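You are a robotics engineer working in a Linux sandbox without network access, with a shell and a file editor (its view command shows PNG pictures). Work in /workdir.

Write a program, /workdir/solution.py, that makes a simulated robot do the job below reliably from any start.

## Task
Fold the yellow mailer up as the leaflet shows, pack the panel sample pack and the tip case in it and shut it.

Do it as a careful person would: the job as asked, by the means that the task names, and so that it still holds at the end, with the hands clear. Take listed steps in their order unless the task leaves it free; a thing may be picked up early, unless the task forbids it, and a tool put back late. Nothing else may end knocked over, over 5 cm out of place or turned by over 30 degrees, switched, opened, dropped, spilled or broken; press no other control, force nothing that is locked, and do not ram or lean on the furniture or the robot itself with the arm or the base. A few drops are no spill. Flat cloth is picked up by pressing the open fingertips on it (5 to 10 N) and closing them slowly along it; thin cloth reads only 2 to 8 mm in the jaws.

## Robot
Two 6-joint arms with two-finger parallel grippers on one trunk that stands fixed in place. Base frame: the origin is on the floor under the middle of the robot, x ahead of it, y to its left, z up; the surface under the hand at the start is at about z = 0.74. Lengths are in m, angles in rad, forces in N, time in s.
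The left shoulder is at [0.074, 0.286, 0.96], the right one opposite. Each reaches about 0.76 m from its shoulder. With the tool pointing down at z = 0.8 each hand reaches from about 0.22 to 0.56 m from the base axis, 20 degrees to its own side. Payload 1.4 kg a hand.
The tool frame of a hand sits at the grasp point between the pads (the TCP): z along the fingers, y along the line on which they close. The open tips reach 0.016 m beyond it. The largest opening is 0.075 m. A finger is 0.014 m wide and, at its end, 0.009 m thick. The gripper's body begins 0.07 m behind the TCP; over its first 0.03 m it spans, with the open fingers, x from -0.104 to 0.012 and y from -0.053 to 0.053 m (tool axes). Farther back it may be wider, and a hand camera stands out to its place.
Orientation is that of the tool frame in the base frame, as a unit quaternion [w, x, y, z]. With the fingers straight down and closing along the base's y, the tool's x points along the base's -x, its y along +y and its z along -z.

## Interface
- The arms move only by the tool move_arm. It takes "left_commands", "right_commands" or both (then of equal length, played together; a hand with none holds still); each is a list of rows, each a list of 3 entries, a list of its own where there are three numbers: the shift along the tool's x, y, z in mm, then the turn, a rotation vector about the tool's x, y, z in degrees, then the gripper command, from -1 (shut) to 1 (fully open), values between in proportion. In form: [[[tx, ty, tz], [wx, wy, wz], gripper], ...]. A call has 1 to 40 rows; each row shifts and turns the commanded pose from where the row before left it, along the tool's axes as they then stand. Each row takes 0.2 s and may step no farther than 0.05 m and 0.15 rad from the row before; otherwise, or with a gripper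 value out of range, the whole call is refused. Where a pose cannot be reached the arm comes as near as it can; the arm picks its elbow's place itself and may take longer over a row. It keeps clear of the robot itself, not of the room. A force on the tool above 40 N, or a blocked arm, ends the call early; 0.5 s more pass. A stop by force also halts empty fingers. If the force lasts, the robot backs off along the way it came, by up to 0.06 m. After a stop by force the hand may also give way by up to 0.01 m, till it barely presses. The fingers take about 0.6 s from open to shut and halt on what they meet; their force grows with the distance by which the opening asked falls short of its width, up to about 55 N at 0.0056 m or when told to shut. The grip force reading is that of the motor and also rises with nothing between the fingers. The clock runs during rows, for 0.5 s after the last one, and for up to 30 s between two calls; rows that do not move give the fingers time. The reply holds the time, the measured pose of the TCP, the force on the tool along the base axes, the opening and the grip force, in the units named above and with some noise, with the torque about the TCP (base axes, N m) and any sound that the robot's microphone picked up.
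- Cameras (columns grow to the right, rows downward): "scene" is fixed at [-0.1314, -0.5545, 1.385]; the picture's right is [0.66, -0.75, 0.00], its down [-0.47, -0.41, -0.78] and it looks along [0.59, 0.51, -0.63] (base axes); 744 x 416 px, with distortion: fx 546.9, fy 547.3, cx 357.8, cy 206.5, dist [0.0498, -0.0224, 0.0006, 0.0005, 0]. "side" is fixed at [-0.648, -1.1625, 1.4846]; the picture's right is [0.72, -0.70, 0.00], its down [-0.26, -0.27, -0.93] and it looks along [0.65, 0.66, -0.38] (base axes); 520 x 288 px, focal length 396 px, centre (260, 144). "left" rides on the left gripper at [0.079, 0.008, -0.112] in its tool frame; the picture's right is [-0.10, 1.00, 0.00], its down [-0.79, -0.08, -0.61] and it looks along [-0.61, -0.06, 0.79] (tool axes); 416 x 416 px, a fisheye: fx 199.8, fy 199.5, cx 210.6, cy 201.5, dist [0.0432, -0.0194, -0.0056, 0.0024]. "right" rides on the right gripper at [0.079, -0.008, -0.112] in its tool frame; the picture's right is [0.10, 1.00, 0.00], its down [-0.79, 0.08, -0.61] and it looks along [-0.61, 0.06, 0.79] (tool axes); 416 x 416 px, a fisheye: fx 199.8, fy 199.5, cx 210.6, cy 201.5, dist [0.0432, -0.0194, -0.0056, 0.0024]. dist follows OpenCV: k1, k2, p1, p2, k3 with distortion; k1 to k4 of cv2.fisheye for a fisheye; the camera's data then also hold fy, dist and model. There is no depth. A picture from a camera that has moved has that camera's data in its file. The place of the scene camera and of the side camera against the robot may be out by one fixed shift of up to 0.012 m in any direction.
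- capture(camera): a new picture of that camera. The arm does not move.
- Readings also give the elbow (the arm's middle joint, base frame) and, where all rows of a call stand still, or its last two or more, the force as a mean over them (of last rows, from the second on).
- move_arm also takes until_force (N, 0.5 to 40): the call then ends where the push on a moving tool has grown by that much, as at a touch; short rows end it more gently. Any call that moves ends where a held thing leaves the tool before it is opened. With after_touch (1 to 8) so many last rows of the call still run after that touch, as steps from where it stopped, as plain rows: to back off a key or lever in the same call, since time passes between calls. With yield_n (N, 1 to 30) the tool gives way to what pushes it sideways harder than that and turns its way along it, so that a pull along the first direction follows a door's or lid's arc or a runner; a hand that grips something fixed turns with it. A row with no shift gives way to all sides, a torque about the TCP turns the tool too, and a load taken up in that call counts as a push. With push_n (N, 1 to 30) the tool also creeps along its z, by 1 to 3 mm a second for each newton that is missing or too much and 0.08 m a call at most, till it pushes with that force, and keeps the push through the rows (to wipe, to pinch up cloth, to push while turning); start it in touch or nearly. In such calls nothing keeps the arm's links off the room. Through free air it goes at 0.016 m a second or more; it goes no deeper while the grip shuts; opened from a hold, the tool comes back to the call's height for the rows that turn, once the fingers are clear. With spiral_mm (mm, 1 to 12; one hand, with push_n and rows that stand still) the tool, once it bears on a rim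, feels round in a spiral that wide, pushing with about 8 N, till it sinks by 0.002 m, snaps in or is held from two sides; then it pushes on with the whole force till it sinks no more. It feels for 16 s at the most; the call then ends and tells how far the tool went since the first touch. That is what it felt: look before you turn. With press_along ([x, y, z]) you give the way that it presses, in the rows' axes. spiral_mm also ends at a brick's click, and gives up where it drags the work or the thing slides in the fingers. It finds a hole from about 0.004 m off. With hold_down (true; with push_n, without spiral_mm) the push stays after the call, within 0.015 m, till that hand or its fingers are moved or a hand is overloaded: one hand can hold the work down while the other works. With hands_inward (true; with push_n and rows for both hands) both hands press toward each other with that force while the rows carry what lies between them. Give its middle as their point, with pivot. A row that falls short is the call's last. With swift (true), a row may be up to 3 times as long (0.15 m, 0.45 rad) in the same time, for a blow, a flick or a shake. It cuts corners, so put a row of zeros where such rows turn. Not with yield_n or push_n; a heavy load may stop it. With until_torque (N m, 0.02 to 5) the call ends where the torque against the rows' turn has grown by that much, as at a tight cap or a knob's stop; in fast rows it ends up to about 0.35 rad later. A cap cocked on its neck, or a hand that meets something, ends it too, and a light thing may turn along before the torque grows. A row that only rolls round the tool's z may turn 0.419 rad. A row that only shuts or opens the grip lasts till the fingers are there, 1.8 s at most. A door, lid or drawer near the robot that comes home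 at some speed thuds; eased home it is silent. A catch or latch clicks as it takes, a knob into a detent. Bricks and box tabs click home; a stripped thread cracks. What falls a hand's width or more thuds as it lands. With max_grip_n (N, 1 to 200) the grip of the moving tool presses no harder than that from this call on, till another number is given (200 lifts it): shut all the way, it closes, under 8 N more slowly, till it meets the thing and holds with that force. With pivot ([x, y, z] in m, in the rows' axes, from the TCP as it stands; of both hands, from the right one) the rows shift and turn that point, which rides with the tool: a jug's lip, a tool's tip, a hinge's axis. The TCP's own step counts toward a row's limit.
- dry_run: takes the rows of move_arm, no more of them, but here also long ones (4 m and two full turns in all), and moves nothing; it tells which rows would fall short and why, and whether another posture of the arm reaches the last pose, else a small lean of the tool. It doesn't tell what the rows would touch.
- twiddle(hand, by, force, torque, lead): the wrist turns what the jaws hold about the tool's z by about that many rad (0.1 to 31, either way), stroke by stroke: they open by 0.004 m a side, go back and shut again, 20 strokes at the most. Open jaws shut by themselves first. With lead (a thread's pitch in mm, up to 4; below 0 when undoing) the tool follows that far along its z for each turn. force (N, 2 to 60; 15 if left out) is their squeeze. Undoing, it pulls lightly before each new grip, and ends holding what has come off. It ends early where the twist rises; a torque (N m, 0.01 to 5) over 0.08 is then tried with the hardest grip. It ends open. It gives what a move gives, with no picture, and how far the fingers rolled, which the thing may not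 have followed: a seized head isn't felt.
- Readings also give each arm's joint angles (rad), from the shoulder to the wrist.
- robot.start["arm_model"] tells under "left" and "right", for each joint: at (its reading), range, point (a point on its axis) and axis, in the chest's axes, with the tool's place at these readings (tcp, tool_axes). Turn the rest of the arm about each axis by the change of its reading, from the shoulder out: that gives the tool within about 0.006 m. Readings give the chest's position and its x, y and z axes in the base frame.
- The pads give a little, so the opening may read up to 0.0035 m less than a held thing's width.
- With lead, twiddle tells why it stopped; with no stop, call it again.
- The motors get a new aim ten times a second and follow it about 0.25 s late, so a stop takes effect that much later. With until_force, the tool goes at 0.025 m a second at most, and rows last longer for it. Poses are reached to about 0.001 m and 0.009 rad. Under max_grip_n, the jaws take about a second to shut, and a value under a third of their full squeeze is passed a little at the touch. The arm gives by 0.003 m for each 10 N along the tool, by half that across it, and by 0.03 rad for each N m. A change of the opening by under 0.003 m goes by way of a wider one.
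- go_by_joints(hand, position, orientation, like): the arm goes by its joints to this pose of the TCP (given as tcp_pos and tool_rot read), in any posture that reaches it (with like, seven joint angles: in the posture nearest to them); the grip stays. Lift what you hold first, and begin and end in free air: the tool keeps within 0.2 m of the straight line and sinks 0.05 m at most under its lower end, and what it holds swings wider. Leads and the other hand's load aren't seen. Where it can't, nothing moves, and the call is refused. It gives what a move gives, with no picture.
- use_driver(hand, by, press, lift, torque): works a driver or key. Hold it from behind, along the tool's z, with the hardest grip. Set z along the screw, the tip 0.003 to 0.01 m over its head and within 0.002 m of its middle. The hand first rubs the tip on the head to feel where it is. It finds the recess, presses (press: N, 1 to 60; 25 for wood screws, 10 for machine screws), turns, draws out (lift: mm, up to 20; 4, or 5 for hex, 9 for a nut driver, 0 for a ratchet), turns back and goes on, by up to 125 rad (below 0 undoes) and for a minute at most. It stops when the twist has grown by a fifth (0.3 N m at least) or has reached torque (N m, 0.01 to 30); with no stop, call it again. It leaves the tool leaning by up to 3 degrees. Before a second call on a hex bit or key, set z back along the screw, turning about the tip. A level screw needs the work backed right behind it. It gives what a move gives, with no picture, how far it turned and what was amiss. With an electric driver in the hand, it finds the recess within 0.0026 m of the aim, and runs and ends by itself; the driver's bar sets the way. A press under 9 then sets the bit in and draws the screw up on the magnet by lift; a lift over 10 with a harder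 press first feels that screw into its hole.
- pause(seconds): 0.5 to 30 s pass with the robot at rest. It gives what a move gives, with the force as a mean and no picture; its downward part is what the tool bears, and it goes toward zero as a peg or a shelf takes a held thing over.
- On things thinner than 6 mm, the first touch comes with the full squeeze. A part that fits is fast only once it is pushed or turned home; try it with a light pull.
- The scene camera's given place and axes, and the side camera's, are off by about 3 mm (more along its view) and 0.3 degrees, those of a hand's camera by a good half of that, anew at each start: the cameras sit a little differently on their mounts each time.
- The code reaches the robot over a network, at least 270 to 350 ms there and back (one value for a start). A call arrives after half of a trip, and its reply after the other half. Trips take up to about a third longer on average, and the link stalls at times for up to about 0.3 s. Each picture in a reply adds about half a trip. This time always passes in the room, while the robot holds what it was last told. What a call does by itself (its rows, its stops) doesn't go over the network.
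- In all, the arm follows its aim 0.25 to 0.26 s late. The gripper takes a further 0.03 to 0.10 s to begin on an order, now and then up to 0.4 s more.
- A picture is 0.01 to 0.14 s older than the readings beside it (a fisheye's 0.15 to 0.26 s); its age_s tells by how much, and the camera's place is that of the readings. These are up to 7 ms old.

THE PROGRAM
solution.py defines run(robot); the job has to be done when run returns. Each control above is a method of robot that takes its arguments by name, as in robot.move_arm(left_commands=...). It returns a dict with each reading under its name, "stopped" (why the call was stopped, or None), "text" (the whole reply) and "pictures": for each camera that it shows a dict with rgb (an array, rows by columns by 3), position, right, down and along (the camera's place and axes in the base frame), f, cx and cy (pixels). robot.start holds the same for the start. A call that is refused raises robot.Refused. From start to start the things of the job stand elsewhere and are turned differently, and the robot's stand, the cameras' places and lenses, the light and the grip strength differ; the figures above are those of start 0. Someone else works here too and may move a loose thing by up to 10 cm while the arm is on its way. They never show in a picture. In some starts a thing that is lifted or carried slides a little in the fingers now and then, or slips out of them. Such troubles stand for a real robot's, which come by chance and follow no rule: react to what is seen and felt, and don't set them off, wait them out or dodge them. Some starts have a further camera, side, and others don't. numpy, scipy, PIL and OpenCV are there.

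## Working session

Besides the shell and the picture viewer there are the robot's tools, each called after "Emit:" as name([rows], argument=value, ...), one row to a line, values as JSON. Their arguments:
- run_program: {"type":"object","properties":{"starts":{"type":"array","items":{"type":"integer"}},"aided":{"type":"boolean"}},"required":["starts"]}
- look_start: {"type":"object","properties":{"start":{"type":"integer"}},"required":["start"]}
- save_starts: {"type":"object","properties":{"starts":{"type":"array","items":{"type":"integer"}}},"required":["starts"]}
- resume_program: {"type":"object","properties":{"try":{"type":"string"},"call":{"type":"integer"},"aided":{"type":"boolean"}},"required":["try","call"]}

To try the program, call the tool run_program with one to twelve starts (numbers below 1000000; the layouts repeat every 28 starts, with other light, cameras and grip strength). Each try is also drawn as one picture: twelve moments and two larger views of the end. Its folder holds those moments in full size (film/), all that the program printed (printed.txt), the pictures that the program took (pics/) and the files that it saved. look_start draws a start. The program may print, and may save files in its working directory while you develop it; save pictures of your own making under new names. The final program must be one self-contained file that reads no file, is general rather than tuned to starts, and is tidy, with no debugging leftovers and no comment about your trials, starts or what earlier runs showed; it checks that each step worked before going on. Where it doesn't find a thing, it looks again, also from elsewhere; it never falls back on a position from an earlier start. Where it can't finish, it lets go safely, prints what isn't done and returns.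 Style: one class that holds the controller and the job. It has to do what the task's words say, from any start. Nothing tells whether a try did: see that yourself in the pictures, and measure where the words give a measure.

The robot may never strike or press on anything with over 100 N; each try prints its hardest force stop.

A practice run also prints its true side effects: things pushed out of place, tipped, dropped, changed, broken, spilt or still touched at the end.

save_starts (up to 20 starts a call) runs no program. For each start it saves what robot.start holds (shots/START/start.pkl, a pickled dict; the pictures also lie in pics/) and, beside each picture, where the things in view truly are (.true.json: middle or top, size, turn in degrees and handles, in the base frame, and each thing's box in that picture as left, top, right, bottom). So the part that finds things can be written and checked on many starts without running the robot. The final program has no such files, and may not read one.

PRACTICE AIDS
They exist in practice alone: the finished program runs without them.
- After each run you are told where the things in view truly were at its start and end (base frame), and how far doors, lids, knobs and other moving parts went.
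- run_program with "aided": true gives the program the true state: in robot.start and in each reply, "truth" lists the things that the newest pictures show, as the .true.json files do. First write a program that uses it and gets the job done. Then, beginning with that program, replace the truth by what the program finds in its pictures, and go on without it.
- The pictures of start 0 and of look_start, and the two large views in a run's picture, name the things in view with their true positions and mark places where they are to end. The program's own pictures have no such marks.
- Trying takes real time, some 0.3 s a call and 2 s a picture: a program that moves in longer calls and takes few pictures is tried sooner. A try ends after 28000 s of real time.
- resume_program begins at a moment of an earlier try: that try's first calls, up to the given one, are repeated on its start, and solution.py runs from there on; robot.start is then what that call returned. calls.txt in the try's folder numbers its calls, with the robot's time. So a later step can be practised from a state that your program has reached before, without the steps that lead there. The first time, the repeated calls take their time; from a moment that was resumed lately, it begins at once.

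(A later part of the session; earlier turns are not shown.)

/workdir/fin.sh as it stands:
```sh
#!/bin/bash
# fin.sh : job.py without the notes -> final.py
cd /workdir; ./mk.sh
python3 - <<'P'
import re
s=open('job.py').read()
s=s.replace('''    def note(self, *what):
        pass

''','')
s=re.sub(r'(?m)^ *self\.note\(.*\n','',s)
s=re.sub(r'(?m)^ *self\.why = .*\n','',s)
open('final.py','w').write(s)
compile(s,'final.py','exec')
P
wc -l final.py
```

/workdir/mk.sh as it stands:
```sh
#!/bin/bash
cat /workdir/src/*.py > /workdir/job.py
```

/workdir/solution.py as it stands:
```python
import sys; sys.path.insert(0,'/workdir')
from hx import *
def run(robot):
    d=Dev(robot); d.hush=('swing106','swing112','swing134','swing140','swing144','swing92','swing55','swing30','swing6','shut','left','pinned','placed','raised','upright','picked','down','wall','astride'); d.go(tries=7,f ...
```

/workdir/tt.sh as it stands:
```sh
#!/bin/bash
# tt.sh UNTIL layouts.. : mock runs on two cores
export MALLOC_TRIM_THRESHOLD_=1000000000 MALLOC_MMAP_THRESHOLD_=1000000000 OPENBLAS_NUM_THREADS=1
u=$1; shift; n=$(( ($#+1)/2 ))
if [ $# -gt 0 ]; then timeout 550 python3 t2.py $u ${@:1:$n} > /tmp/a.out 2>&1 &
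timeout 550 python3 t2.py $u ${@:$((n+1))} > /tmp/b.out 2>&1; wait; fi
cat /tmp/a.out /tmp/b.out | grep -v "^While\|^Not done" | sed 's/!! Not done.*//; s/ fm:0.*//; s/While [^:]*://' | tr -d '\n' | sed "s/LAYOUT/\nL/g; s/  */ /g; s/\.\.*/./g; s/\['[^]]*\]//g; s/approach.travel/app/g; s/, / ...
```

```bash
cd /workdir && ./fin.sh && cp final.py solution.py && cp final.py old/final_098.py && cp -r src old/src_098 && python3 -m pyflakes final.py 2>&1 | head; timeout 300 ./tt.sh flbe 0 2>&1 | tail -12 | cut -c1-160
```

```text
2312 final.py
python3.13: No module named pyflakes

L 0.rfw2 .c+ c+ .c+ .
```

Emit:
run_program(starts=[86,89,92,93,94,102,103,104,106,107,110,111])

```text
start 86: the program ran to its end; ended at 2361 s after 1035 calls; force stops 1, the hardest at 40 N; side effects: sb tips on the floor; picture: runs/098_start86/film.png
truly, at the start (base frame, m): yellow mailer middle [0.264, -0.273, 0.741], turned -97.0 degrees; panel sample pack middle [0.328, -0.032, 0.749], turned 83.0 degrees; yellow mailer inside top [0.268, -0.274, 0.743], turned -97.0 degrees; tip case middle [0.451, -0.114, 0.748], turned 148.0 degrees; yellow mailer right back ear middle [0.333, -0.391, 0.741], turned to 0.0 degrees (shut 90.0, open 0.0); yellow mailer left inner wall middle [0.285, -0.091, 0.741], turned to 0.0 degrees (shut 90.0, open 0.0); yellow mailer left wall top middle [0.281, -0.123, 0.741], turned to 0.0 degrees (shut 90.0, open 0.0); yellow mailer right outer wall middle [0.251, -0.391, 0.741], turned to -0.0 degrees (shut 90.0, open 0.0); yellow mailer back wall middle [0.347, -0.283, 0.741], turned to -0.0 degrees (shut 90.0, open 0.0); yellow mailer right lid wing middle [0.418, -0.39, 0.741], turned to 0.0 degrees (shut 90.0, open 0.0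); yellow mailer right wall top middle [0.247, -0.423, 0.741], turned to 0.0 degrees (shut 90.0, open 0.0); yellow mailer left outer wall middle [0.278, -0.156, 0.741], turned to 0.0 degrees (shut 90.0, open 0.0); yellow mailer right inner wall middle [0.243, -0.455, 0.741], turned to 0.0 degrees (shut 90.0, open 0.0); yellow mailer lid middle [0.428, -0.292, 0.741], turned to -0.0 degrees (shut 90.0, open 0.0); yellow mailer left front ear middle [0.195, -0.156, 0.741], turned to -0.0 degrees (shut 90.0, open 0.0); yellow mailer left back ear middle [0.358, -0.175, 0.741], turned to 0.0 degrees (shut 90.0, open 0.0)
truly, at the end (base frame, m): yellow mailer middle [0.41, -0.214, 0.741], turned -85.0 degrees; panel sample pack middle [0.255, -0.483, 0.749], turned -80.0 degrees; yellow mailer inside top [0.414, -0.214, 0.743], turned -85.0 degrees; tip case middle [0.399, 0.14, 0.008], turned 69.0 degrees; yellow mailer tuck flap middle [0.478, -0.208, 0.931], turned to 0.2 degrees (shut 90.0, open 0.0); yellow mailer right wall top middle [0.417, -0.299, 0.801], turned to 88.1 degrees (shut 90.0, open 0.0); yellow mailer right lid wing middle [0.481, -0.307, 0.853], turned to 0.1 degrees (shut 90.0, open 0.0); yellow mailer right front ear middle [0.385, -0.301, 0.771], turned to 89.4 degrees (shut 90.0, open 0.0); yellow mailer front wall middle [0.354, -0.219, 0.771], turned to 85.5 degrees (shut 90.0, open 0.0); yellow mailer lid middle [0.472, -0.209, 0.853], turned to -0.1 degrees (shut 90.0, open 0.0); yellow mailer right outer wall middle [0.417, -0.302, 0.771], turned to 89.5 degrees (shut 90.0, open 0.0); yellow mailer right inner wall middle [0.417, -0.295, 0.772], turned to 91.2 degrees (shut 90.0, open 0.0); yellow mailer right back ear middle [0.449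, -0.296, 0.771], turned to 89.4 degrees (shut 90.0, open 0.0); driver card middle [0.156, -0.53, 0.76], turned -130.0 degrees; yellow mailer left wall top middle [0.403, -0.129, 0.801], turned to 86.2 degrees (shut 90.0, open 0.0); yellow mailer left front ear middle [0.37, -0.132, 0.771], turned to 89.4 degrees (shut 90.0, open 0.0)
truly, parts that move: yellow mailer right back ear turns from 90 (shut) to 0 (open) degrees: 0 at the start, 0 to 0 on the way, 0 at the end; yellow mailer left inner wall turns from 90 (shut) to 0 (open) degrees: 0 at the start, 0 to 0 on the way, 0 at the end; yellow mailer left wall top turns from 90 (shut) to 0 (open) degrees: 0 at the start, 0 to 0 on the way, 0 at the end; yellow mailer right outer wall turns from 90 (shut) to 0 (open) degrees: -0 at the start, -0 to -0 on the way, -0 at the end; yellow mailer back wall turns from 90 (shut) to 0 (open) degrees: -0 at the start, -0 to -0 on the way, -0 at the end; yellow mailer right lid wing turns from 90 (shut) to 0 (open) degrees: 0 at the start, 0 to 0 on the way, 0 at the end; yellow mailer right wall top turns from 90 (shut) to 0 (open) degrees: 0 at the start, 0 to 0 on the way, 0 at the end; yellow mailer left outer wall turns from 90 (shut) to 0 (open) degrees: 0 at the start, 0 to 0 on the way, 0 at the end
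While raising the front wall: stopped in row 1 (right hand): the force on the tool passed its limit at 40 N (the readings are from after the stop).
While folding the back wall: the tip case has moved.
While folding the right back ear: the tip case is not where it was.
While packing the tip case: the tip case is not in sight.
While packing the tip case: the tip case is not in sight.
While packing the tip case: the tip case is not in sight.
While packing the tip case: the tip case is not in sight.
While packing the tip case: the tip case is not in sight.
While packing the tip case: the tip case is not in sight.
While packing the tip case: the tip case is not in sight.
While packing the tip case: the tip case is not in sight.
While packing the tip case: the tip case is not in sight.
While packing the tip case: the tip case is not in sight.
While packing the tip case: the tip case is not in sight.
While packing the tip case: the tip case is not in sight.
While packing the tip case: the tip case is not in sight.
While packing the tip case: the tip case is not in sight.
Not done: packing the tip case, packing the sample pack, folding the right wing, folding the tuck flap, folding the left wing, shutting the lid

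start 89: the program ran to its end; ended at 1243 s after 539 calls; force stops 1, the hardest at 44 N; side effects: none; picture: runs/098_start89/film.png
truly, at the start (base frame, m): yellow mailer middle [0.462, -0.11, 0.741], turned -165.0 degrees; panel sample pack middle [0.52, 0.07, 0.749], turned 154.0 degrees; yellow mailer inside top [0.463, -0.114, 0.743], turned -165.0 degrees; tip case middle [0.578, 0.113, 0.748], turned 145.0 degrees; yellow mailer right wall top middle [0.317, -0.15, 0.741], turned to 0.0 degrees (shut 90.0, open 0.0); yellow mailer right outer wall middle [0.348, -0.141, 0.741], turned to -0.0 degrees (shut 90.0, open 0.0); yellow mailer right inner wall middle [0.286, -0.159, 0.741], turned to 0.0 degrees (shut 90.0, open 0.0); yellow mailer right front ear middle [0.335, -0.06, 0.741], turned to -0.0 degrees (shut 90.0, open 0.0); yellow mailer right back ear middle [0.379, -0.218, 0.741], turned to 0.0 degrees (shut 90.0, open 0.0); yellow mailer front wall middle [0.44, -0.03, 0.741], turned to 0.0 degrees (shut 90.0, open 0.0); yellow mailer back wall middle [0.484, -0.191, 0.741], turned to -0.0 degrees (shut 90.0, open 0.0); yellow mailer right lid wing middle [0.411, -0.296, 0.741], turned to 0.0 degrees (shut 90.0, open 0.0); yellow mailer lid middle [0.506, -0.269, 0.741], turned to -0.0 degrees (shut 90.0, open 0.0); yellow mailer left front ear middle [0.545, -0.002, 0.741], turned to -0.0 degrees (shut 90.0, open 0.0); yellow mailer left outer wall middle [0.576, -0.078, 0.741], turned to -0.0 degrees (shut 90.0, open 0.0); yellow mailer left back ear middle [0.589, -0.16, 0.741], turned to 0.0 degrees (shut 90.0, open 0.0)
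truly, at the end (base frame, m): yellow mailer middle [0.411, -0.156, 0.741], turned -89.0 degrees; panel sample pack middle [0.398, -0.159, 0.752], turned 91.0 degrees; yellow mailer inside top [0.415, -0.156, 0.743], turned -89.0 degrees; tip case middle [0.45, -0.161, 0.751], turned -89.0 degrees; driver card middle [0.226, -0.46, 0.76], turned -130.0 degrees; brake nut middle [0.152, -0.407, 0.747], turned -135.0 degrees; yellow mailer right wall top middle [0.413, -0.242, 0.8], turned to 90.6 degrees (shut 90.0, open 0.0); yellow mailer right front ear middle [0.38, -0.242, 0.772], turned to 89.4 degrees (shut 90.0, open 0.0); yellow mailer right outer wall middle [0.413, -0.245, 0.771], turned to 89.5 degrees (shut 90.0, open 0.0); yellow mailer right inner wall middle [0.413, -0.238, 0.771], turned to 88.7 degrees (shut 90.0, open 0.0); yellow mailer right lid wing middle [0.417, -0.232, 0.777], turned to 94.4 degrees (shut 90.0, open 0.0); wire spool middle [0.159, -0.513, 0.757], turned -135.0 degrees; brake disc middle [0.057, -0.361, 0.744], turned -135.0 degrees; yellow mailer front wall middle [0.355, -0.157, 0.771], turned to 84.9 degrees (shut 90.0, open 0.0); yellow mailer tuck flap middle [0.362, -0.157, 0.77], turned to 83.8 degrees (shut 90.0, open 0.0); pressure washer middle [0.081, -0.449, 0.744], turned -135.0 degrees
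truly, parts that move: yellow mailer right wall top turns from 90 (shut) to 0 (open) degrees: 0 at the start, 0 to 0 on the way, 0 at the end; yellow mailer right outer wall turns from 90 (shut) to 0 (open) degrees: -0 at the start, -0 to -0 on the way, 0 at the end; yellow mailer right inner wall turns from 90 (shut) to 0 (open) degrees: 0 at the start, 0 to 0 on the way, -0 at the end; yellow mailer right front ear turns from 90 (shut) to 0 (open) degrees: -0 at the start, -0 to -0 on the way, 0 at the end; yellow mailer right back ear turns from 90 (shut) to 0 (open) degrees: 0 at the start, 0 to 0 on the way, 0 at the end; yellow mailer front wall turns from 90 (shut) to 0 (open) degrees: 0 at the start, 0 to 0 on the way, 0 at the end; yellow mailer back wall turns from 90 (shut) to 0 (open) degrees: -0 at the start, -0 to -0 on the way, -0 at the end; yellow mailer right lid wing turns from 90 (shut) to 0 (open) degrees: 0 at the start, 0 to 0 on the way, 0 at the end
While packing the tip case: stopped in row 1 (left hand): the force on the tool passed its limit at 44 N (the readings are from after the stop).
The mailer is folded, packed and shut.

start 92: the program ran to its end; ended at 1503 s after 666 calls; force stops 1, the hardest at 40 N; side effects: none; picture: runs/098_start92/film.png
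truly, at the start (base frame, m): yellow mailer middle [0.339, -0.149, 0.741], turned -176.0 degrees; panel sample pack middle [0.571, -0.202, 0.749], turned 76.0 degrees; yellow mailer inside top [0.339, -0.153, 0.743], turned -176.0 degrees; tip case middle [0.466, 0.027, 0.748], turned 135.0 degrees; yellow mailer front wall middle [0.333, -0.066, 0.741], turned to 0.0 degrees (shut 90.0, open 0.0); yellow mailer right front ear middle [0.224, -0.075, 0.741], turned to -0.0 degrees (shut 90.0, open 0.0); yellow mailer lid middle [0.351, -0.314, 0.741], turned to -0.0 degrees (shut 90.0, open 0.0); yellow mailer back wall middle [0.345, -0.232, 0.741], turned to -0.0 degrees (shut 90.0, open 0.0); yellow mailer right lid wing middle [0.253, -0.321, 0.741], turned to 0.0 degrees (shut 90.0, open 0.0); yellow mailer tuck flap middle [0.357, -0.392, 0.741], turned to -0.0 degrees (shut 90.0, open 0.0); yellow mailer left lid wing middle [0.45, -0.307, 0.741], turned to 0.0 degrees (shut 90.0, open 0.0); yellow mailer right back ear middle [0.237, -0.239, 0.741], turned to 0.0 degrees (shut 90.0, open 0.0); yellow mailer right outer wall middle [0.221, -0.157, 0.741], turned to -0.0 degrees (shut 90.0, open 0.0); yellow mailer left front ear middle [0.441, -0.059, 0.741], turned to -0.0 degrees (shut 90.0, open 0.0); yellow mailer right wall top middle [0.188, -0.16, 0.741], turned to 0.0 degrees (shut 90.0, open 0.0); yellow mailer left back ear middle [0.453, -0.222, 0.741], turned to 0.0 degrees (shut 90.0, open 0.0)
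truly, at the end (base frame, m): yellow mailer middle [0.41, -0.207, 0.741], turned -94.0 degrees; panel sample pack middle [0.392, -0.213, 0.752], turned -93.0 degrees; yellow mailer inside top [0.414, -0.207, 0.743], turned -94.0 degrees; tip case middle [0.443, -0.208, 0.751], turned -92.0 degrees; yellow mailer right wall top middle [0.404, -0.292, 0.801], turned to 87.9 degrees (shut 90.0, open 0.0); yellow mailer right outer wall middle [0.404, -0.295, 0.771], turned to 89.5 degrees (shut 90.0, open 0.0); yellow mailer right inner wall middle [0.404, -0.288, 0.772], turned to 91.4 degrees (shut 90.0, open 0.0); yellow mailer lid middle [0.411, -0.207, 0.798], turned to 91.7 degrees (shut 90.0, open 0.0); yellow mailer front wall middle [0.356, -0.203, 0.771], turned to 89.5 degrees (shut 90.0, open 0.0); yellow mailer tuck flap middle [0.359, -0.203, 0.77], turned to 87.8 degrees (shut 90.0, open 0.0); driver card middle [0.12, -0.495, 0.76], turned -130.0 degrees; brake nut middle [0.046, -0.442, 0.747], turned -135.0 degrees; yellow mailer left wall top middle [0.416, -0.122, 0.801], turned to 86.7 degrees (shut 90.0, open 0.0); yellow mailer back wall middle [0.463, -0.211, 0.771], turned to 90.8 degrees (shut 90.0, open 0.0); yellow mailer left lid wing middle [0.416, -0.133, 0.777], turned to 98.2 degrees (shut 90.0, open 0.0); yellow mailer left front ear middle [0.385, -0.12, 0.77], turned to 89.5 degrees (shut 90.0, open 0.0)
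truly, parts that move: yellow mailer front wall turns from 90 (shut) to 0 (open) degrees: 0 at the start, 0 to 5.2 on the way, 5.2 at the end; yellow mailer right front ear turns from 90 (shut) to 0 (open) degrees: -0 at the start, -0 to -0 on the way, 0 at the end; yellow mailer lid turns from 90 (shut) to 0 (open) degrees: -0 at the start, -0 to -0 on the way, -0 at the end; yellow mailer back wall turns from 90 (shut) to 0 (open) degrees: -0 at the start, -0 to -0 on the way, -0 at the end; yellow mailer right lid wing turns from 90 (shut) to 0 (open) degrees: 0 at the start, 0 to 0 on the way, 0 at the end; yellow mailer tuck flap turns from 90 (shut) to 0 (open) degrees: -0 at the start, -0 to -0 on the way, -0 at the end; yellow mailer left lid wing turns from 90 (shut) to 0 (open) degrees: 0 at the start, 0 to 0 on the way, 0 at the end; yellow mailer right back ear turns from 90 (shut) to 0 (open) degrees: 0 at the start, 0 to 0 on the way, 0 at the end
While folding the right back ear: the mailer has moved.
The mailer is folded, packed and shut.

start 93: the program ran to its end; ended at 1202 s after 526 calls; force stops 0; side effects: none; picture: runs/098_start93/film.png
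truly, at the start (base frame, m): yellow mailer middle [0.316, -0.138, 0.741], turned -108.0 degrees; panel sample pack middle [0.489, 0.114, 0.749], turned -43.0 degrees; yellow mailer inside top [0.319, -0.139, 0.743], turned -108.0 degrees; tip case middle [0.663, -0.067, 0.748], turned 39.0 degrees; yellow mailer right back ear middle [0.361, -0.266, 0.741], turned to 0.0 degrees (shut 90.0, open 0.0); yellow mailer right outer wall middle [0.28, -0.25, 0.741], turned to -0.0 degrees (shut 90.0, open 0.0); yellow mailer right wall top middle [0.27, -0.281, 0.741], turned to 0.0 degrees (shut 90.0, open 0.0); yellow mailer back wall middle [0.395, -0.163, 0.741], turned to -0.0 degrees (shut 90.0, open 0.0); yellow mailer right inner wall middle [0.26, -0.312, 0.741], turned to 0.0 degrees (shut 90.0, open 0.0); yellow mailer right front ear middle [0.204, -0.216, 0.741], turned to -0.0 degrees (shut 90.0, open 0.0); yellow mailer right lid wing middle [0.444, -0.282, 0.741], turned to 0.0 degrees (shut 90.0, open 0.0); yellow mailer front wall middle [0.236, -0.112, 0.741], turned to 0.0 degrees (shut 90.0, open 0.0); yellow mailer lid middle [0.473, -0.188, 0.741], turned to -0.0 degrees (shut 90.0, open 0.0); yellow mailer left front ear middle [0.271, -0.009, 0.741], turned to -0.0 degrees (shut 90.0, open 0.0); yellow mailer left inner wall middle [0.372, 0.037, 0.741], turned to 0.0 degrees (shut 90.0, open 0.0); yellow mailer left wall top middle [0.362, 0.006, 0.741], turned to 0.0 degrees (shut 90.0, open 0.0)
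truly, at the end (base frame, m): yellow mailer middle [0.406, -0.147, 0.741], turned -88.0 degrees; panel sample pack middle [0.392, -0.151, 0.752], turned 91.0 degrees; yellow mailer inside top [0.41, -0.147, 0.743], turned -88.0 degrees; tip case middle [0.441, -0.151, 0.751], turned 91.0 degrees; driver card middle [0.191, -0.424, 0.76], turned -130.0 degrees; yellow mailer right wall top middle [0.409, -0.232, 0.801], turned to 86.9 degrees (shut 90.0, open 0.0); yellow mailer right front ear middle [0.376, -0.233, 0.772], turned to 89.4 degrees (shut 90.0, open 0.0); yellow mailer right outer wall middle [0.409, -0.236, 0.771], turned to 89.5 degrees (shut 90.0, open 0.0); yellow mailer right inner wall middle [0.409, -0.228, 0.772], turned to 92.4 degrees (shut 90.0, open 0.0); yellow mailer right lid wing middle [0.414, -0.221, 0.777], turned to 98.1 degrees (shut 90.0, open 0.0); wire spool middle [0.124, -0.477, 0.757], turned -135.0 degrees; yellow mailer front wall middle [0.349, -0.149, 0.771], turned to 84.2 degrees (shut 90.0, open 0.0); yellow mailer right back ear middle [0.441, -0.231, 0.771], turned to 89.4 degrees (shut 90.0, open 0.0); yellow mailer lid middle [0.411, -0.147, 0.798], turned to 95.6 degrees (shut 90.0, open 0.0); yellow mailer tuck flap middle [0.357, -0.149, 0.77], turned to 83.3 degrees (shut 90.0, open 0.0); yellow mailer back wall middle [0.461, -0.145, 0.771], turned to 86.9 degrees (shut 90.0, open 0.0)
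truly, parts that move: yellow mailer right back ear turns from 90 (shut) to 0 (open) degrees: 0 at the start, 0 to 0 on the way, -0 at the end; yellow mailer right outer wall turns from 90 (shut) to 0 (open) degrees: -0 at the start, -0 to -0 on the way, -0 at the end; yellow mailer right wall top turns from 90 (shut) to 0 (open) degrees: 0 at the start, 0 to 0 on the way, 0 at the end; yellow mailer back wall turns from 90 (shut) to 0 (open) degrees: -0 at the start, -0 to -0 on the way, 0 at the end; yellow mailer right inner wall turns from 90 (shut) to 0 (open) degrees: 0 at the start, 0 to 0 on the way, 0 at the end; yellow mailer right front ear turns from 90 (shut) to 0 (open) degrees: -0 at the start, -0 to -0 on the way, -0 at the end; yellow mailer right lid wing turns from 90 (shut) to 0 (open) degrees: 0 at the start, 0 to 0 on the way, 0 at the end; yellow mailer front wall turns from 90 (shut) to 0 (open) degrees: 0 at the start, 0 to 16.7 on the way, 16.7 at the end
The mailer is folded, packed and shut.

start 94: the program ran to its end; ended at 1633 s after 711 calls; force stops 0; side effects: none; picture: runs/098_start94/film.png
truly, at the start (base frame, m): yellow mailer middle [0.263, -0.205, 0.741], turned -154.0 degrees; panel sample pack middle [0.421, 0.041, 0.749], turned 19.0 degrees; yellow mailer inside top [0.265, -0.208, 0.743], turned -154.0 degrees; tip case middle [0.571, -0.113, 0.748], turned 89.0 degrees; yellow mailer lid middle [0.336, -0.353, 0.741], turned to -0.0 degrees (shut 90.0, open 0.0); yellow mailer back wall middle [0.3, -0.28, 0.741], turned to -0.0 degrees (shut 90.0, open 0.0); yellow mailer left front ear middle [0.325, -0.083, 0.741], turned to -0.0 degrees (shut 90.0, open 0.0); yellow mailer left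 lid wing middle [0.425, -0.31, 0.741], turned to 0.0 degrees (shut 90.0, open 0.0); yellow mailer left back ear middle [0.397, -0.231, 0.741], turned to 0.0 degrees (shut 90.0, open 0.0); yellow mailer tuck flap middle [0.371, -0.424, 0.741], turned to -0.0 degrees (shut 90.0, open 0.0); yellow mailer right lid wing middle [0.248, -0.397, 0.741], turned to 0.0 degrees (shut 90.0, open 0.0); yellow mailer front wall middle [0.227, -0.13, 0.741], turned to 0.0 degrees (shut 90.0, open 0.0); yellow mailer right back ear middle [0.202, -0.326, 0.741], turned to 0.0 degrees (shut 90.0, open 0.0); yellow mailer left outer wall middle [0.369, -0.153, 0.741], turned to -0.0 degrees (shut 90.0, open 0.0); yellow mailer left wall top middle [0.399, -0.138, 0.741], turned to 0.0 degrees (shut 90.0, open 0.0); yellow mailer right outer wall middle [0.157, -0.257, 0.741], turned to -0.0 degrees (shut 90.0, open 0.0)
truly, at the end (base frame, m): yellow mailer middle [0.421, -0.256, 0.741], turned -101.0 degrees; panel sample pack middle [0.402, -0.261, 0.752], turned 79.0 degrees; yellow mailer inside top [0.425, -0.257, 0.743], turned -101.0 degrees; tip case middle [0.454, -0.265, 0.751], turned -102.0 degrees; yellow mailer right wall top middle [0.404, -0.34, 0.801], turned to 90.1 degrees (shut 90.0, open 0.0); yellow mailer right front ear middle [0.372, -0.333, 0.772], turned to 89.4 degrees (shut 90.0, open 0.0); yellow mailer front wall middle [0.365, -0.245, 0.771], turned to 84.2 degrees (shut 90.0, open 0.0); yellow mailer right lid wing middle [0.411, -0.33, 0.777], turned to 98.0 degrees (shut 90.0, open 0.0); yellow mailer lid middle [0.424, -0.257, 0.798], turned to 94.6 degrees (shut 90.0, open 0.0); yellow mailer right outer wall middle [0.404, -0.343, 0.771],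 turned to 89.5 degrees (shut 90.0, open 0.0); yellow mailer right inner wall middle [0.405, -0.336, 0.772], turned to 89.2 degrees (shut 90.0, open 0.0); yellow mailer tuck flap middle [0.372, -0.247, 0.77], turned to 84.4 degrees (shut 90.0, open 0.0); yellow mailer right back ear middle [0.435, -0.346, 0.77], turned to 89.4 degrees (shut 90.0, open 0.0); driver card middle [0.156, -0.53, 0.76], turned -130.0 degrees; yellow mailer left wall top middle [0.437, -0.172, 0.801], turned to 83.9 degrees (shut 90.0, open 0.0); brake nut middle [0.081, -0.477, 0.747], turned -135.0 degrees
truly, parts that move: yellow mailer lid turns from 90 (shut) to 0 (open) degrees: -0 at the start, -0 to -0 on the way, -0 at the end; yellow mailer back wall turns from 90 (shut) to 0 (open) degrees: -0 at the start, -0 to -0 on the way, -0 at the end; yellow mailer left front ear turns from 90 (shut) to 0 (open) degrees: -0 at the start, -0 to -0 on the way, 0 at the end; yellow mailer left lid wing turns from 90 (shut) to 0 (open) degrees: 0 at the start, 0 to 0 on the way, 0 at the end; yellow mailer left back ear turns from 90 (shut) to 0 (open) degrees: 0 at the start, 0 to 0 on the way, 0 at the end; yellow mailer tuck flap turns from 90 (shut) to 0 (open) degrees: -0 at the start, -0 to -0 on the way, -0 at the end; yellow mailer right lid wing turns from 90 (shut) to 0 (open) degrees: 0 at the start, 0 to 0 on the way, 0 at the end; yellow mailer front wall turns from 90 (shut) to 0 (open) degrees: 0 at the start, 0 to 0 on the way, 0 at the end
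While folding the back wall: the left hand missed the upright front.
While folding the back wall: the right hand missed the front.
While packing the tip case: the mailer has moved.
The mailer is folded, packed and shut.

start 102: the program ran to its end; ended at 1433 s after 584 calls; force stops 2, the hardest at 40 N; side effects: none; picture: runs/098_start102/film.png
truly, at the start (base frame, m): yellow mailer middle [0.314, -0.193, 0.741], turned -93.0 degrees; panel sample pack middle [0.445, 0.128, 0.749], turned -23.0 degrees; yellow mailer inside top [0.318, -0.193, 0.743], turned -93.0 degrees; tip case middle [0.557, -0.006, 0.748], turned -94.0 degrees; yellow mailer left inner wall middle [0.324, -0.01, 0.741], turned to 0.0 degrees (shut 90.0, open 0.0); yellow mailer left wall top middle [0.322, -0.042, 0.741], turned to 0.0 degrees (shut 90.0, open 0.0); yellow mailer back wall middle [0.398, -0.197, 0.741], turned to -0.0 degrees (shut 90.0, open 0.0); yellow mailer left outer wall middle [0.321, -0.075, 0.741], turned to -0.0 degrees (shut 90.0, open 0.0); yellow mailer right outer wall middle [0.308, -0.311, 0.741], turned to -0.0 degrees (shut 90.0, open 0.0); yellow mailer front wall middle [0.231, -0.188, 0.741], turned to 0.0 degrees (shut 90.0, open 0.0); yellow mailer right back ear middle [0.391, -0.306, 0.741], turned to 0.0 degrees (shut 90.0, open 0.0); yellow mailer left front ear middle [0.238, -0.08, 0.741], turned to -0.0 degrees (shut 90.0, open 0.0); yellow mailer right wall top middle [0.306, -0.344, 0.741], turned to 0.0 degrees (shut 90.0, open 0.0); yellow mailer right front ear middle [0.227, -0.297, 0.741], turned to -0.0 degrees (shut 90.0, open 0.0); yellow mailer left back ear middle [0.402, -0.089, 0.741], turned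 to 0.0 degrees (shut 90.0, open 0.0); yellow mailer lid middle [0.48, -0.202, 0.741], turned to -0.0 degrees (shut 90.0, open 0.0)
truly, at the end (base frame, m): yellow mailer middle [0.48, -0.117, 0.741], turned -68.0 degrees; panel sample pack middle [0.251, -0.475, 0.749], turned 80.0 degrees; yellow mailer inside top [0.484, -0.116, 0.743], turned -68.0 degrees; tip case middle [0.578, 0.026, 0.748], turned -75.0 degrees; driver card middle [0.156, -0.46, 0.76], turned -130.0 degrees; wire spool middle [0.088, -0.513, 0.757], turned -135.0 degrees; yellow mailer right front ear middle [0.482, -0.208, 0.771], turned to 89.4 degrees (shut 90.0, open 0.0); yellow mailer front wall middle [0.428, -0.138, 0.771], turned to 86.4 degrees (shut 90.0, open 0.0); yellow mailer right wall top middle [0.512, -0.197, 0.8], turned to 90.8 degrees (shut 90.0, open 0.0); yellow mailer tuck flap middle [0.539, -0.094, 0.931], turned to 0.1 degrees (shut 90.0, open 0.0); leaflet middle [0.579, -0.413, 0.873], turned -143.0 degrees; yellow mailer right lid wing middle [0.572, -0.187, 0.853], turned to 0.2 degrees (shut 90.0, open 0.0); yellow mailer left lid wing middle [0.499, -0.004, 0.853], turned to 0.7 degrees (shut 90.0, open 0.0); yellow mailer right outer wall middle [0.513, -0.2, 0.771], turned to 89.5 degrees (shut 90.0, open 0.0); yellow mailer right inner wall middle [0.51, -0.193, 0.771], turned to 88.5 degrees (shut 90.0, open 0.0); yellow mailer lid middle [0.536, -0.095, 0.853], turned to 0.0 degrees (shut 90.0, open 0.0)
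truly, parts that move: yellow mailer left inner wall turns from 90 (shut) to 0 (open) degrees: 0 at the start, 0 to 0 on the way, 0 at the end; yellow mailer left wall top turns from 90 (shut) to 0 (open) degrees: 0 at the start, 0 to 0 on the way, 0 at the end; yellow mailer back wall turns from 90 (shut) to 0 (open) degrees: -0 at the start, -0 to -0 on the way, -0 at the end; yellow mailer left outer wall turns from 90 (shut) to 0 (open) degrees: -0 at the start, -0 to -0 on the way, -0 at the end; yellow mailer right outer wall turns from 90 (shut) to 0 (open) degrees: -0 at the start, -0 to -0 on the way, -0 at the end; yellow mailer front wall turns from 90 (shut) to 0 (open) degrees: 0 at the start, 0 to 0 on the way, 0 at the end; yellow mailer right back ear turns from 90 (shut) to 0 (open) degrees: 0 at the start, 0 to 0 on the way, 0 at the end; yellow mailer left front ear turns from 90 (shut) to 0 (open) degrees: -0 at the start, -0 to -0 on the way, -0 at the end
While raising the front wall: stopped in row 1 (right hand): the force on the tool passed its limit at 40 N (the readings are from after the stop).
While folding the back wall: the tip case has moved.
While packing the tip case: no place to push at is in reach.
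While packing the tip case: no place to push at is in reach.
While packing the tip case: no place to push at is in reach.
While packing the tip case: no place to push at is in reach.
While packing the tip case: no place to push at is in reach.
While packing the tip case: no place to push at is in reach.
While packing the tip case: no place to push at is in reach.
While packing the tip case: no place to push at is in reach.
While packing the tip case: no place to push at is in reach.
While packing the tip case: no place to push at is in reach.
While packing the tip case: no place to push at is in reach.
While packing the tip case: no place to push at is in reach.
While packing the tip case: no place to push at is in reach.
While packing the tip case: no place to push at is in reach.
Not done: packing the tip case, packing the sample pack, folding the right wing, folding the tuck flap, folding the left wing, shutting the lid

start 103: the program ran to its end; ended at 1143 s after 514 calls; force stops 0; side effects: none; picture: runs/098_start103/film.png
truly, at the start (base frame, m): yellow mailer middle [0.417, -0.006, 0.741], turned -122.0 degrees; panel sample pack middle [0.506, 0.272, 0.749], turned -19.0 degrees; yellow mailer inside top [0.421, -0.008, 0.743], turned -122.0 degrees; tip case middle [0.561, 0.352, 0.748], turned 23.0 degrees; yellow mailer right front ear middle [0.29, -0.054, 0.741], turned to -0.0 degrees (shut 90.0, open 0.0); yellow mailer right outer wall middle [0.354, -0.106, 0.741], turned to -0.0 degrees (shut 90.0, open 0.0); yellow mailer right wall top middle [0.337, -0.134, 0.741], turned to 0.0 degrees (shut 90.0, open 0.0); yellow mailer right inner wall middle [0.319, -0.161, 0.741], turned to 0.0 degrees (shut 90.0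, open 0.0); yellow mailer front wall middle [0.347, 0.038, 0.741], turned to 0.0 degrees (shut 90.0, open 0.0); yellow mailer right back ear middle [0.429, -0.142, 0.741], turned to 0.0 degrees (shut 90.0, open 0.0); yellow mailer back wall middle [0.488, -0.051, 0.741], turned to -0.0 degrees (shut 90.0, open 0.0); yellow mailer left front ear middle [0.406, 0.13, 0.741], turned to -0.0 degrees (shut 90.0, open 0.0); brake nut middle [0.395, -0.28, 0.747], turned -90.0 degrees; brake disc middle [0.295, -0.315, 0.744], turned -90.0 degrees; yellow mailer left outer wall middle [0.48, 0.094, 0.741], turned to -0.0 degrees (shut 90.0, open 0.0); yellow mailer right lid wing middle [0.505, -0.178, 0.741], turned to 0.0 degrees (shut 90.0, open 0.0)
truly, at the end (base frame, m): yellow mailer middle [0.408, -0.062, 0.741], turned -86.0 degrees; panel sample pack middle [0.401, -0.076, 0.752], turned 100.0 degrees; yellow mailer inside top [0.412, -0.061, 0.743], turned -86.0 degrees; tip case middle [0.441, -0.065, 0.751], turned -86.0 degrees; feed gear middle [0.28, -0.38, 0.744], turned -90.0 degrees; brake disc middle [0.295, -0.315, 0.744], turned -90.0 degrees; feed gear middle [0.28, -0.44, 0.744], turned -90.0 degrees; pressure washer middle [0.375, -0.36, 0.744], turned -90.0 degrees; feed roller middle [0.28, -0.5, 0.745], turned -90.0 degrees; brake nut middle [0.395, -0.28, 0.747], turned -90.0 degrees; yellow mailer right wall top middle [0.414, -0.147, 0.801], turned to 86.3 degrees (shut 90.0, open 0.0); yellow mailer right front ear middle [0.38, -0.149, 0.772], turned to 89.4 degrees (shut 90.0, open 0.0); feed roller middle [0.28, -0.56, 0.745], turned -90.0 degrees; wire spool middle [0.475, -0.35, 0.757], turned -90.0 degrees; yellow mailer right outer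 wall middle [0.414, -0.15, 0.771], turned to 89.5 degrees (shut 90.0, open 0.0); yellow mailer right lid wing middle [0.416, -0.136, 0.782], turned to 96.1 degrees (shut 90.0, open 0.0)
truly, parts that move: yellow mailer right front ear turns from 90 (shut) to 0 (open) degrees: -0 at the start, -0 to -0 on the way, 0 at the end; yellow mailer right outer wall turns from 90 (shut) to 0 (open) degrees: -0 at the start, -0 to -0 on the way, 0 at the end; yellow mailer right wall top turns from 90 (shut) to 0 (open) degrees: 0 at the start, 0 to 0 on the way, 0 at the end; yellow mailer right inner wall turns from 90 (shut) to 0 (open) degrees: 0 at the start, 0 to 0 on the way, 0 at the end; yellow mailer front wall turns from 90 (shut) to 0 (open) degrees: 0 at the start, 0 to 0 on the way, 0 at the end; yellow mailer right back ear turns from 90 (shut) to 0 (open) degrees: 0 at the start, 0 to 0 on the way, 0 at the end; yellow mailer back wall turns from 90 (shut) to 0 (open) degrees: -0 at the start, -0 to -0 on the way, -0 at the end; yellow mailer left front ear turns from 90 (shut) to 0 (open) degrees: -0 at the start, -0 to -0 on the way, -0 at the end
While packing the sample pack: the mailer does not look as it should.
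The mailer is folded, packed and shut.

start 104: the program ran to its end; ended at 1576 s after 715 calls; force stops 0; side effects: none; picture: runs/098_start104/film.png
truly, at the start (base frame, m): yellow mailer middle [0.241, -0.28, 0.741], turned -163.0 degrees; panel sample pack middle [0.465, -0.054, 0.749], turned 54.0 degrees; yellow mailer inside top [0.242, -0.284, 0.743], turned -163.0 degrees; tip case middle [0.554, -0.124, 0.748], turned -175.0 degrees; yellow mailer back wall middle [0.265, -0.36, 0.741], turned to -0.0 degrees (shut 90.0, open 0.0); yellow mailer lid middle [0.289, -0.438, 0.741], turned to -0.0 degrees (shut 90.0, open 0.0); yellow mailer right back ear middle [0.161, -0.39, 0.741], turned to 0.0 degrees (shut 90.0, open 0.0); yellow mailer right lid wing middle [0.195, -0.467, 0.741], turned to 0.0 degrees (shut 90.0, open 0.0); yellow mailer left back ear middle [0.369, -0.327, 0.741], turned to 0.0 degrees (shut 90.0, open 0.0); yellow mailer left front ear middle [0.321, -0.17, 0.741], turned to -0.0 degrees (shut 90.0, open 0.0); yellow mailer right outer wall middle [0.128, -0.315, 0.741], turned to -0.0 degrees (shut 90.0, open 0.0); yellow mailer left lid wing middle [0.384, -0.41, 0.741], turned to 0.0 degrees (shut 90.0, open 0.0); yellow mailer tuck flap middle [0.312, -0.513, 0.741], turned to -0.0 degrees (shut 90.0, open 0.0); yellow mailer front wall middle [0.216, -0.2, 0.741], turned to 0.0 degrees (shut 90.0, open 0.0); yellow mailer left outer wall middle [0.354, -0.245, 0.741], turned to -0.0 degrees (shut 90.0, open 0.0); driver card middle [0.156, -0.53, 0.76], turned -130.0 degrees
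truly, at the end (base frame, m): yellow mailer middle [0.395, -0.182, 0.741], turned -85.0 degrees; panel sample pack middle [0.378, -0.187, 0.752], turned 94.0 degrees; tip case middle [0.431, -0.177, 0.751], turned -84.0 degrees; yellow mailer right wall top middle [0.403, -0.267, 0.801], turned to 90.1 degrees (shut 90.0, open 0.0); yellow mailer right front ear middle [0.37, -0.27, 0.772], turned to 89.4 degrees (shut 90.0, open 0.0); yellow mailer right lid wing middle [0.403, -0.259, 0.777], turned to 89.0 degrees (shut 90.0, open 0.0); yellow mailer right outer wall middle [0.403, -0.27, 0.771], turned to 89.5 degrees (shut 90.0, open 0.0); yellow mailer right inner wall middle [0.402, -0.263, 0.772], turned to 89.2 degrees (shut 90.0, open 0.0); yellow mailer front wall middle [0.338, -0.187, 0.771], turned to 84.3 degrees (shut 90.0, open 0.0); yellow mailer lid middle [0.396, -0.182, 0.798], turned to 91.9 degrees (shut 90.0, open 0.0); yellow mailer tuck flap middle [0.344, -0.187, 0.77], turned to 87.4 degrees (shut 90.0, open 0.0); yellow mailer right back ear middle [0.433, -0.264, 0.769], turned to 89.5 degrees (shut 90.0, open 0.0); driver card middle [0.155, -0.53, 0.76], turned -128.0 degrees; brake nut middle [0.081, -0.477, 0.747], turned -135.0 degrees; yellow mailer left wall top middle [0.387, -0.097, 0.801], turned to 89.5 degrees (shut 90.0, open 0.0); yellow mailer back wall middle [0.449, -0.177, 0.771], turned to 90.6 degrees (shut 90.0, open 0.0)
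truly, parts that move: yellow mailer back wall turns from 90 (shut) to 0 (open) degrees: -0 at the start, -0 to -0 on the way, -0 at the end; yellow mailer lid turns from 90 (shut) to 0 (open) degrees: -0 at the start, -0 to -0 on the way, -0 at the end; yellow mailer right back ear turns from 90 (shut) to 0 (open) degrees: 0 at the start, 0 to 0 on the way, 0 at the end; yellow mailer right lid wing turns from 90 (shut) to 0 (open) degrees: 0 at the start, 0 to 0 on the way, 0 at the end; yellow mailer left back ear turns from 90 (shut) to 0 (open) degrees: 0 at the start, 0 to 0 on the way, 0 at the end; yellow mailer left front ear turns from 90 (shut) to 0 (open) degrees: -0 at the start, -0 to -0 on the way, 0 at the end; yellow mailer right outer wall turns from 90 (shut) to 0 (open) degrees: -0 at the start, -0 to -0 on the way, -0 at the end; yellow mailer left lid wing turns from 90 (shut) to 0 (open) degrees: 0 at the start, 0 to 0 on the way, 0 at the end
While folding the back wall: the sample pack has moved.
While packing the sample pack: stopped in row 1 (right hand): the held thing left the tool.
The mailer is folded, packed and shut.

start 106: the program ran to its end; ended at 1600 s after 703 calls; force stops 1, the hardest at 43 N; side effects: none; picture: runs/098_start106/film.png
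truly, at the start (base frame, m): yellow mailer middle [0.323, -0.167, 0.741], turned -135.0 degrees; panel sample pack middle [0.544, -0.098, 0.749], turned 53.0 degrees; yellow mailer inside top [0.326, -0.17, 0.743], turned -135.0 degrees; tip case middle [0.35, 0.063, 0.748], turned -68.0 degrees; yellow mailer right back ear middle [0.304, -0.302, 0.741], turned to 0.0 degrees (shut 90.0, open 0.0); yellow mailer right outer wall middle [0.24, -0.251, 0.741], turned to -0.0 degrees (shut 90.0, open 0.0); yellow mailer back wall middle [0.382, -0.227, 0.741], turned to -0.0 degrees (shut 90.0, open 0.0); yellow mailer right lid wing middle [0.371, -0.354, 0.741], turned to 0.0 degrees (shut 90.0, open 0.0); yellow mailer right wall top middle [0.216, -0.274, 0.741], turned to 0.0 degrees (shut 90.0, open 0.0); yellow mailer left front ear middle [0.342, -0.032, 0.741], turned to -0.0 degrees (shut 90.0, open 0.0); yellow mailer right inner wall middle [0.193, -0.297, 0.741], turned to 0.0 degrees (shut 90.0, open 0.0); yellow mailer lid middle [0.44, -0.284, 0.741], turned to -0.0 degrees (shut 90.0, open 0.0); yellow mailer right front ear middle [0.188, -0.186, 0.741], turned to -0.0 degrees (shut 90.0, open 0.0); yellow mailer front wall middle [0.264, -0.108, 0.741], turned to 0.0 degrees (shut 90.0, open 0.0); yellow mailer left outer wall middle [0.407, -0.084, 0.741], turned to -0.0 degrees (shut 90.0, open 0.0); yellow mailer left wall top middle [0.43, -0.061, 0.741], turned to 0.0 degrees (shut 90.0, open 0.0)
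truly, at the end (base frame, m): yellow mailer middle [0.4, -0.226, 0.741], turned -97.0 degrees; panel sample pack middle [0.384, -0.231, 0.752], turned 83.0 degrees; yellow mailer inside top [0.404, -0.226, 0.743], turned -97.0 degrees; tip case middle [0.435, -0.232, 0.751], turned 83.0 degrees; yellow mailer right wall top middle [0.39, -0.311, 0.801], turned to 87.7 degrees (shut 90.0, open 0.0); yellow mailer right front ear middle [0.36, -0.307, 0.77], turned to 89.5 degrees (shut 90.0, open 0.0); yellow mailer right outer wall middle [0.39, -0.314, 0.771], turned to 89.5 degrees (shut 90.0, open 0.0); yellow mailer right inner wall middle [0.39, -0.307, 0.772], turned to 91.6 degrees (shut 90.0, open 0.0); yellow mailer lid middle [0.403, -0.226, 0.798], turned to 94.1 degrees (shut 90.0, open 0.0); yellow mailer front wall middle [0.346, -0.22, 0.771], turned to 89.8 degrees (shut 90.0, open 0.0); yellow mailer tuck flap middle [0.35, -0.22, 0.77], turned to 85.1 degrees (shut 90.0, open 0.0); yellow mailer right back ear middle [0.421, -0.314, 0.77], turned to 89.5 degrees (shut 90.0, open 0.0); driver card middle [0.12, -0.495, 0.76], turned -130.0 degrees; brake nut middle [0.046, -0.442, 0.747], turned -135.0 degrees; yellow mailer left wall top middle [0.41, -0.141, 0.801], turned to 88.1 degrees (shut 90.0, open 0.0); yellow mailer back wall middle [0.455, -0.232, 0.771], turned to 88.4 degrees (shut 90.0, open 0.0)
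truly, parts that move: yellow mailer right back ear turns from 90 (shut) to 0 (open) degrees: 0 at the start, 0 to 0 on the way, 0 at the end; yellow mailer right outer wall turns from 90 (shut) to 0 (open) degrees: -0 at the start, -0 to -0 on the way, 0 at the end; yellow mailer back wall turns from 90 (shut) to 0 (open) degrees: -0 at the start, -0 to -0 on the way, -0 at the end; yellow mailer right lid wing turns from 90 (shut) to 0 (open) degrees: 0 at the start, 0 to 0 on the way, 0 at the end; yellow mailer right wall top turns from 90 (shut) to 0 (open) degrees: 0 at the start, 0 to 0 on the way, 0 at the end; yellow mailer left front ear turns from 90 (shut) to 0 (open) degrees: -0 at the start, -0 to -0 on the way, 0 at the end; yellow mailer right inner wall turns from 90 (shut) to 0 (open) degrees: 0 at the start, 0 to 0 on the way, 0 at the end; yellow mailer lid turns from 90 (shut) to 0 (open) degrees: -0 at the start, -0 to -0 on the way, -0 at the end
While folding the back wall: the hand does not get down to the sample pack.
While folding the back wall: stopped in row 1 (right hand): the arm was blocked (hand on the robot's body).
While rolling the right wall: stopped in row 13 (right hand): the force on the tool passed its limit at 43 N (the readings are from after the stop).
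While packing the sample pack: the sample pack has moved.
While packing the sample pack: stopped in row 9 (right hand): the held thing left the tool.
The mailer is folded, packed and shut.

start 107: the program ran to its end; ended at 3322 s after 1493 calls; force stops 2, the hardest at 40 N; side effects: none; picture: runs/098_start107/film.png
truly, at the start (base frame, m): yellow mailer middle [0.296, -0.217, 0.741], turned 12.0 degrees; panel sample pack middle [0.584, -0.087, 0.749], turned 38.0 degrees; yellow mailer inside top [0.295, -0.213, 0.743], turned 12.0 degrees; tip case middle [0.492, 0.032, 0.748], turned 39.0 degrees; yellow mailer tuck flap middle [0.243, 0.021, 0.741], turned to -0.0 degrees (shut 90.0, open 0.0); yellow mailer front wall middle [0.314, -0.299, 0.741], turned to 0.0 degrees (shut 90.0, open 0.0); yellow mailer lid middle [0.26, -0.056, 0.741], turned to -0.0 degrees (shut 90.0, open 0.0); yellow mailer left front ear middle [0.208, -0.321, 0.741], turned to -0.0 degrees (shut 90.0, open 0.0); yellow mailer right lid wing middle [0.356, -0.034, 0.741], turned to 0.0 degrees (shut 90.0, open 0.0); yellow mailer left outer wall middle [0.181, -0.243, 0.741], turned to -0.0 degrees (shut 90.0, open 0.0); yellow mailer right front ear middle [0.42, -0.274, 0.741], turned to -0.0 degrees (shut 90.0, open 0.0); yellow mailer left wall top middle [0.149, -0.25, 0.741], turned to 0.0 degrees (shut 90.0, open 0.0); yellow mailer back wall middle [0.278, -0.136, 0.741], turned to -0.0 degrees (shut 90.0, open 0.0); yellow mailer left lid wing middle [0.164, -0.077, 0.741], turned to 0.0 degrees (shut 90.0, open 0.0); yellow mailer right outer wall middle [0.411, -0.192, 0.741], turned to -0.0 degrees (shut 90.0, open 0.0); yellow mailer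 left back ear middle [0.172, -0.161, 0.741], turned to 0.0 degrees (shut 90.0, open 0.0)
truly, at the end (base frame, m): yellow mailer middle [0.498, -0.1, 0.741], turned -59.0 degrees; panel sample pack middle [0.249, -0.476, 0.749], turned 161.0 degrees; yellow mailer inside top [0.501, -0.098, 0.743], turned -59.0 degrees; tip case middle [0.371, -0.463, 0.748], turned -40.0 degrees; driver card middle [0.156, -0.46, 0.76], turned -130.0 degrees; wire spool middle [0.088, -0.513, 0.757], turned -135.0 degrees; yellow mailer left lid wing middle [0.503, 0.017, 0.853], turned to 0.1 degrees (shut 90.0, open 0.0); yellow mailer front wall middle [0.449, -0.129, 0.771], turned to 85.0 degrees (shut 90.0, open 0.0); yellow mailer right front ear middle [0.513, -0.19, 0.772], turned to 89.4 degrees (shut 90.0, open 0.0); yellow mailer right wall top middle [0.541, -0.173, 0.8], turned to 92.5 degrees (shut 90.0, open 0.0); yellow mailer tuck flap middle [0.559, -0.064, 0.93], turned to 0.0 degrees (shut 90.0, open 0.0); yellow mailer left wall top middle [0.454, -0.026, 0.801], turned to 89.5 degrees (shut 90.0, open 0.0)
truly, parts that move: yellow mailer tuck flap turns from 90 (shut) to 0 (open) degrees: -0 at the start, -0 to -0 on the way, -0 at the end; yellow mailer front wall turns from 90 (shut) to 0 (open) degrees: 0 at the start, 0 to 0.1 on the way, 0.1 at the end; yellow mailer lid turns from 90 (shut) to 0 (open) degrees: -0 at the start, -0 to -0 on the way, -0 at the end; yellow mailer left front ear turns from 90 (shut) to 0 (open) degrees: -0 at the start, -0 to -0 on the way, -0 at the end; yellow mailer right lid wing turns from 90 (shut) to 0 (open) degrees: 0 at the start, 0 to 0 on the way, 0 at the end; yellow mailer left outer wall turns from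 90 (shut) to 0 (open) degrees: -0 at the start, -0 to -0 on the way, -0 at the end; yellow mailer right front ear turns from 90 (shut) to 0 (open) degrees: -0 at the start, -0 to -0 on the way, 0 at the end; yellow mailer left wall top turns from 90 (shut) to 0 (open) degrees: 0 at the start, 0 to 0 on the way, 0 at the end
While raising the front wall: stopped in row 1 (right hand): the force on the tool passed its limit at 40 N (the readings are from after the stop).
While folding the left back ear: stopped in row 1 (right hand): the force on the tool passed its limit at 40 N (the readings are from after the stop).
While rolling the left wall: the left arm fell short.
Not done: rolling the left wall, packing the tip case, packing the sample pack, folding the right wing, folding the tuck flap, folding the left wing, shutting the lid

start 110: the program ran to its end; ended at 1728 s after 750 calls; force stops 2, the hardest at 40 N; side effects: none; picture: runs/098_start110/film.png
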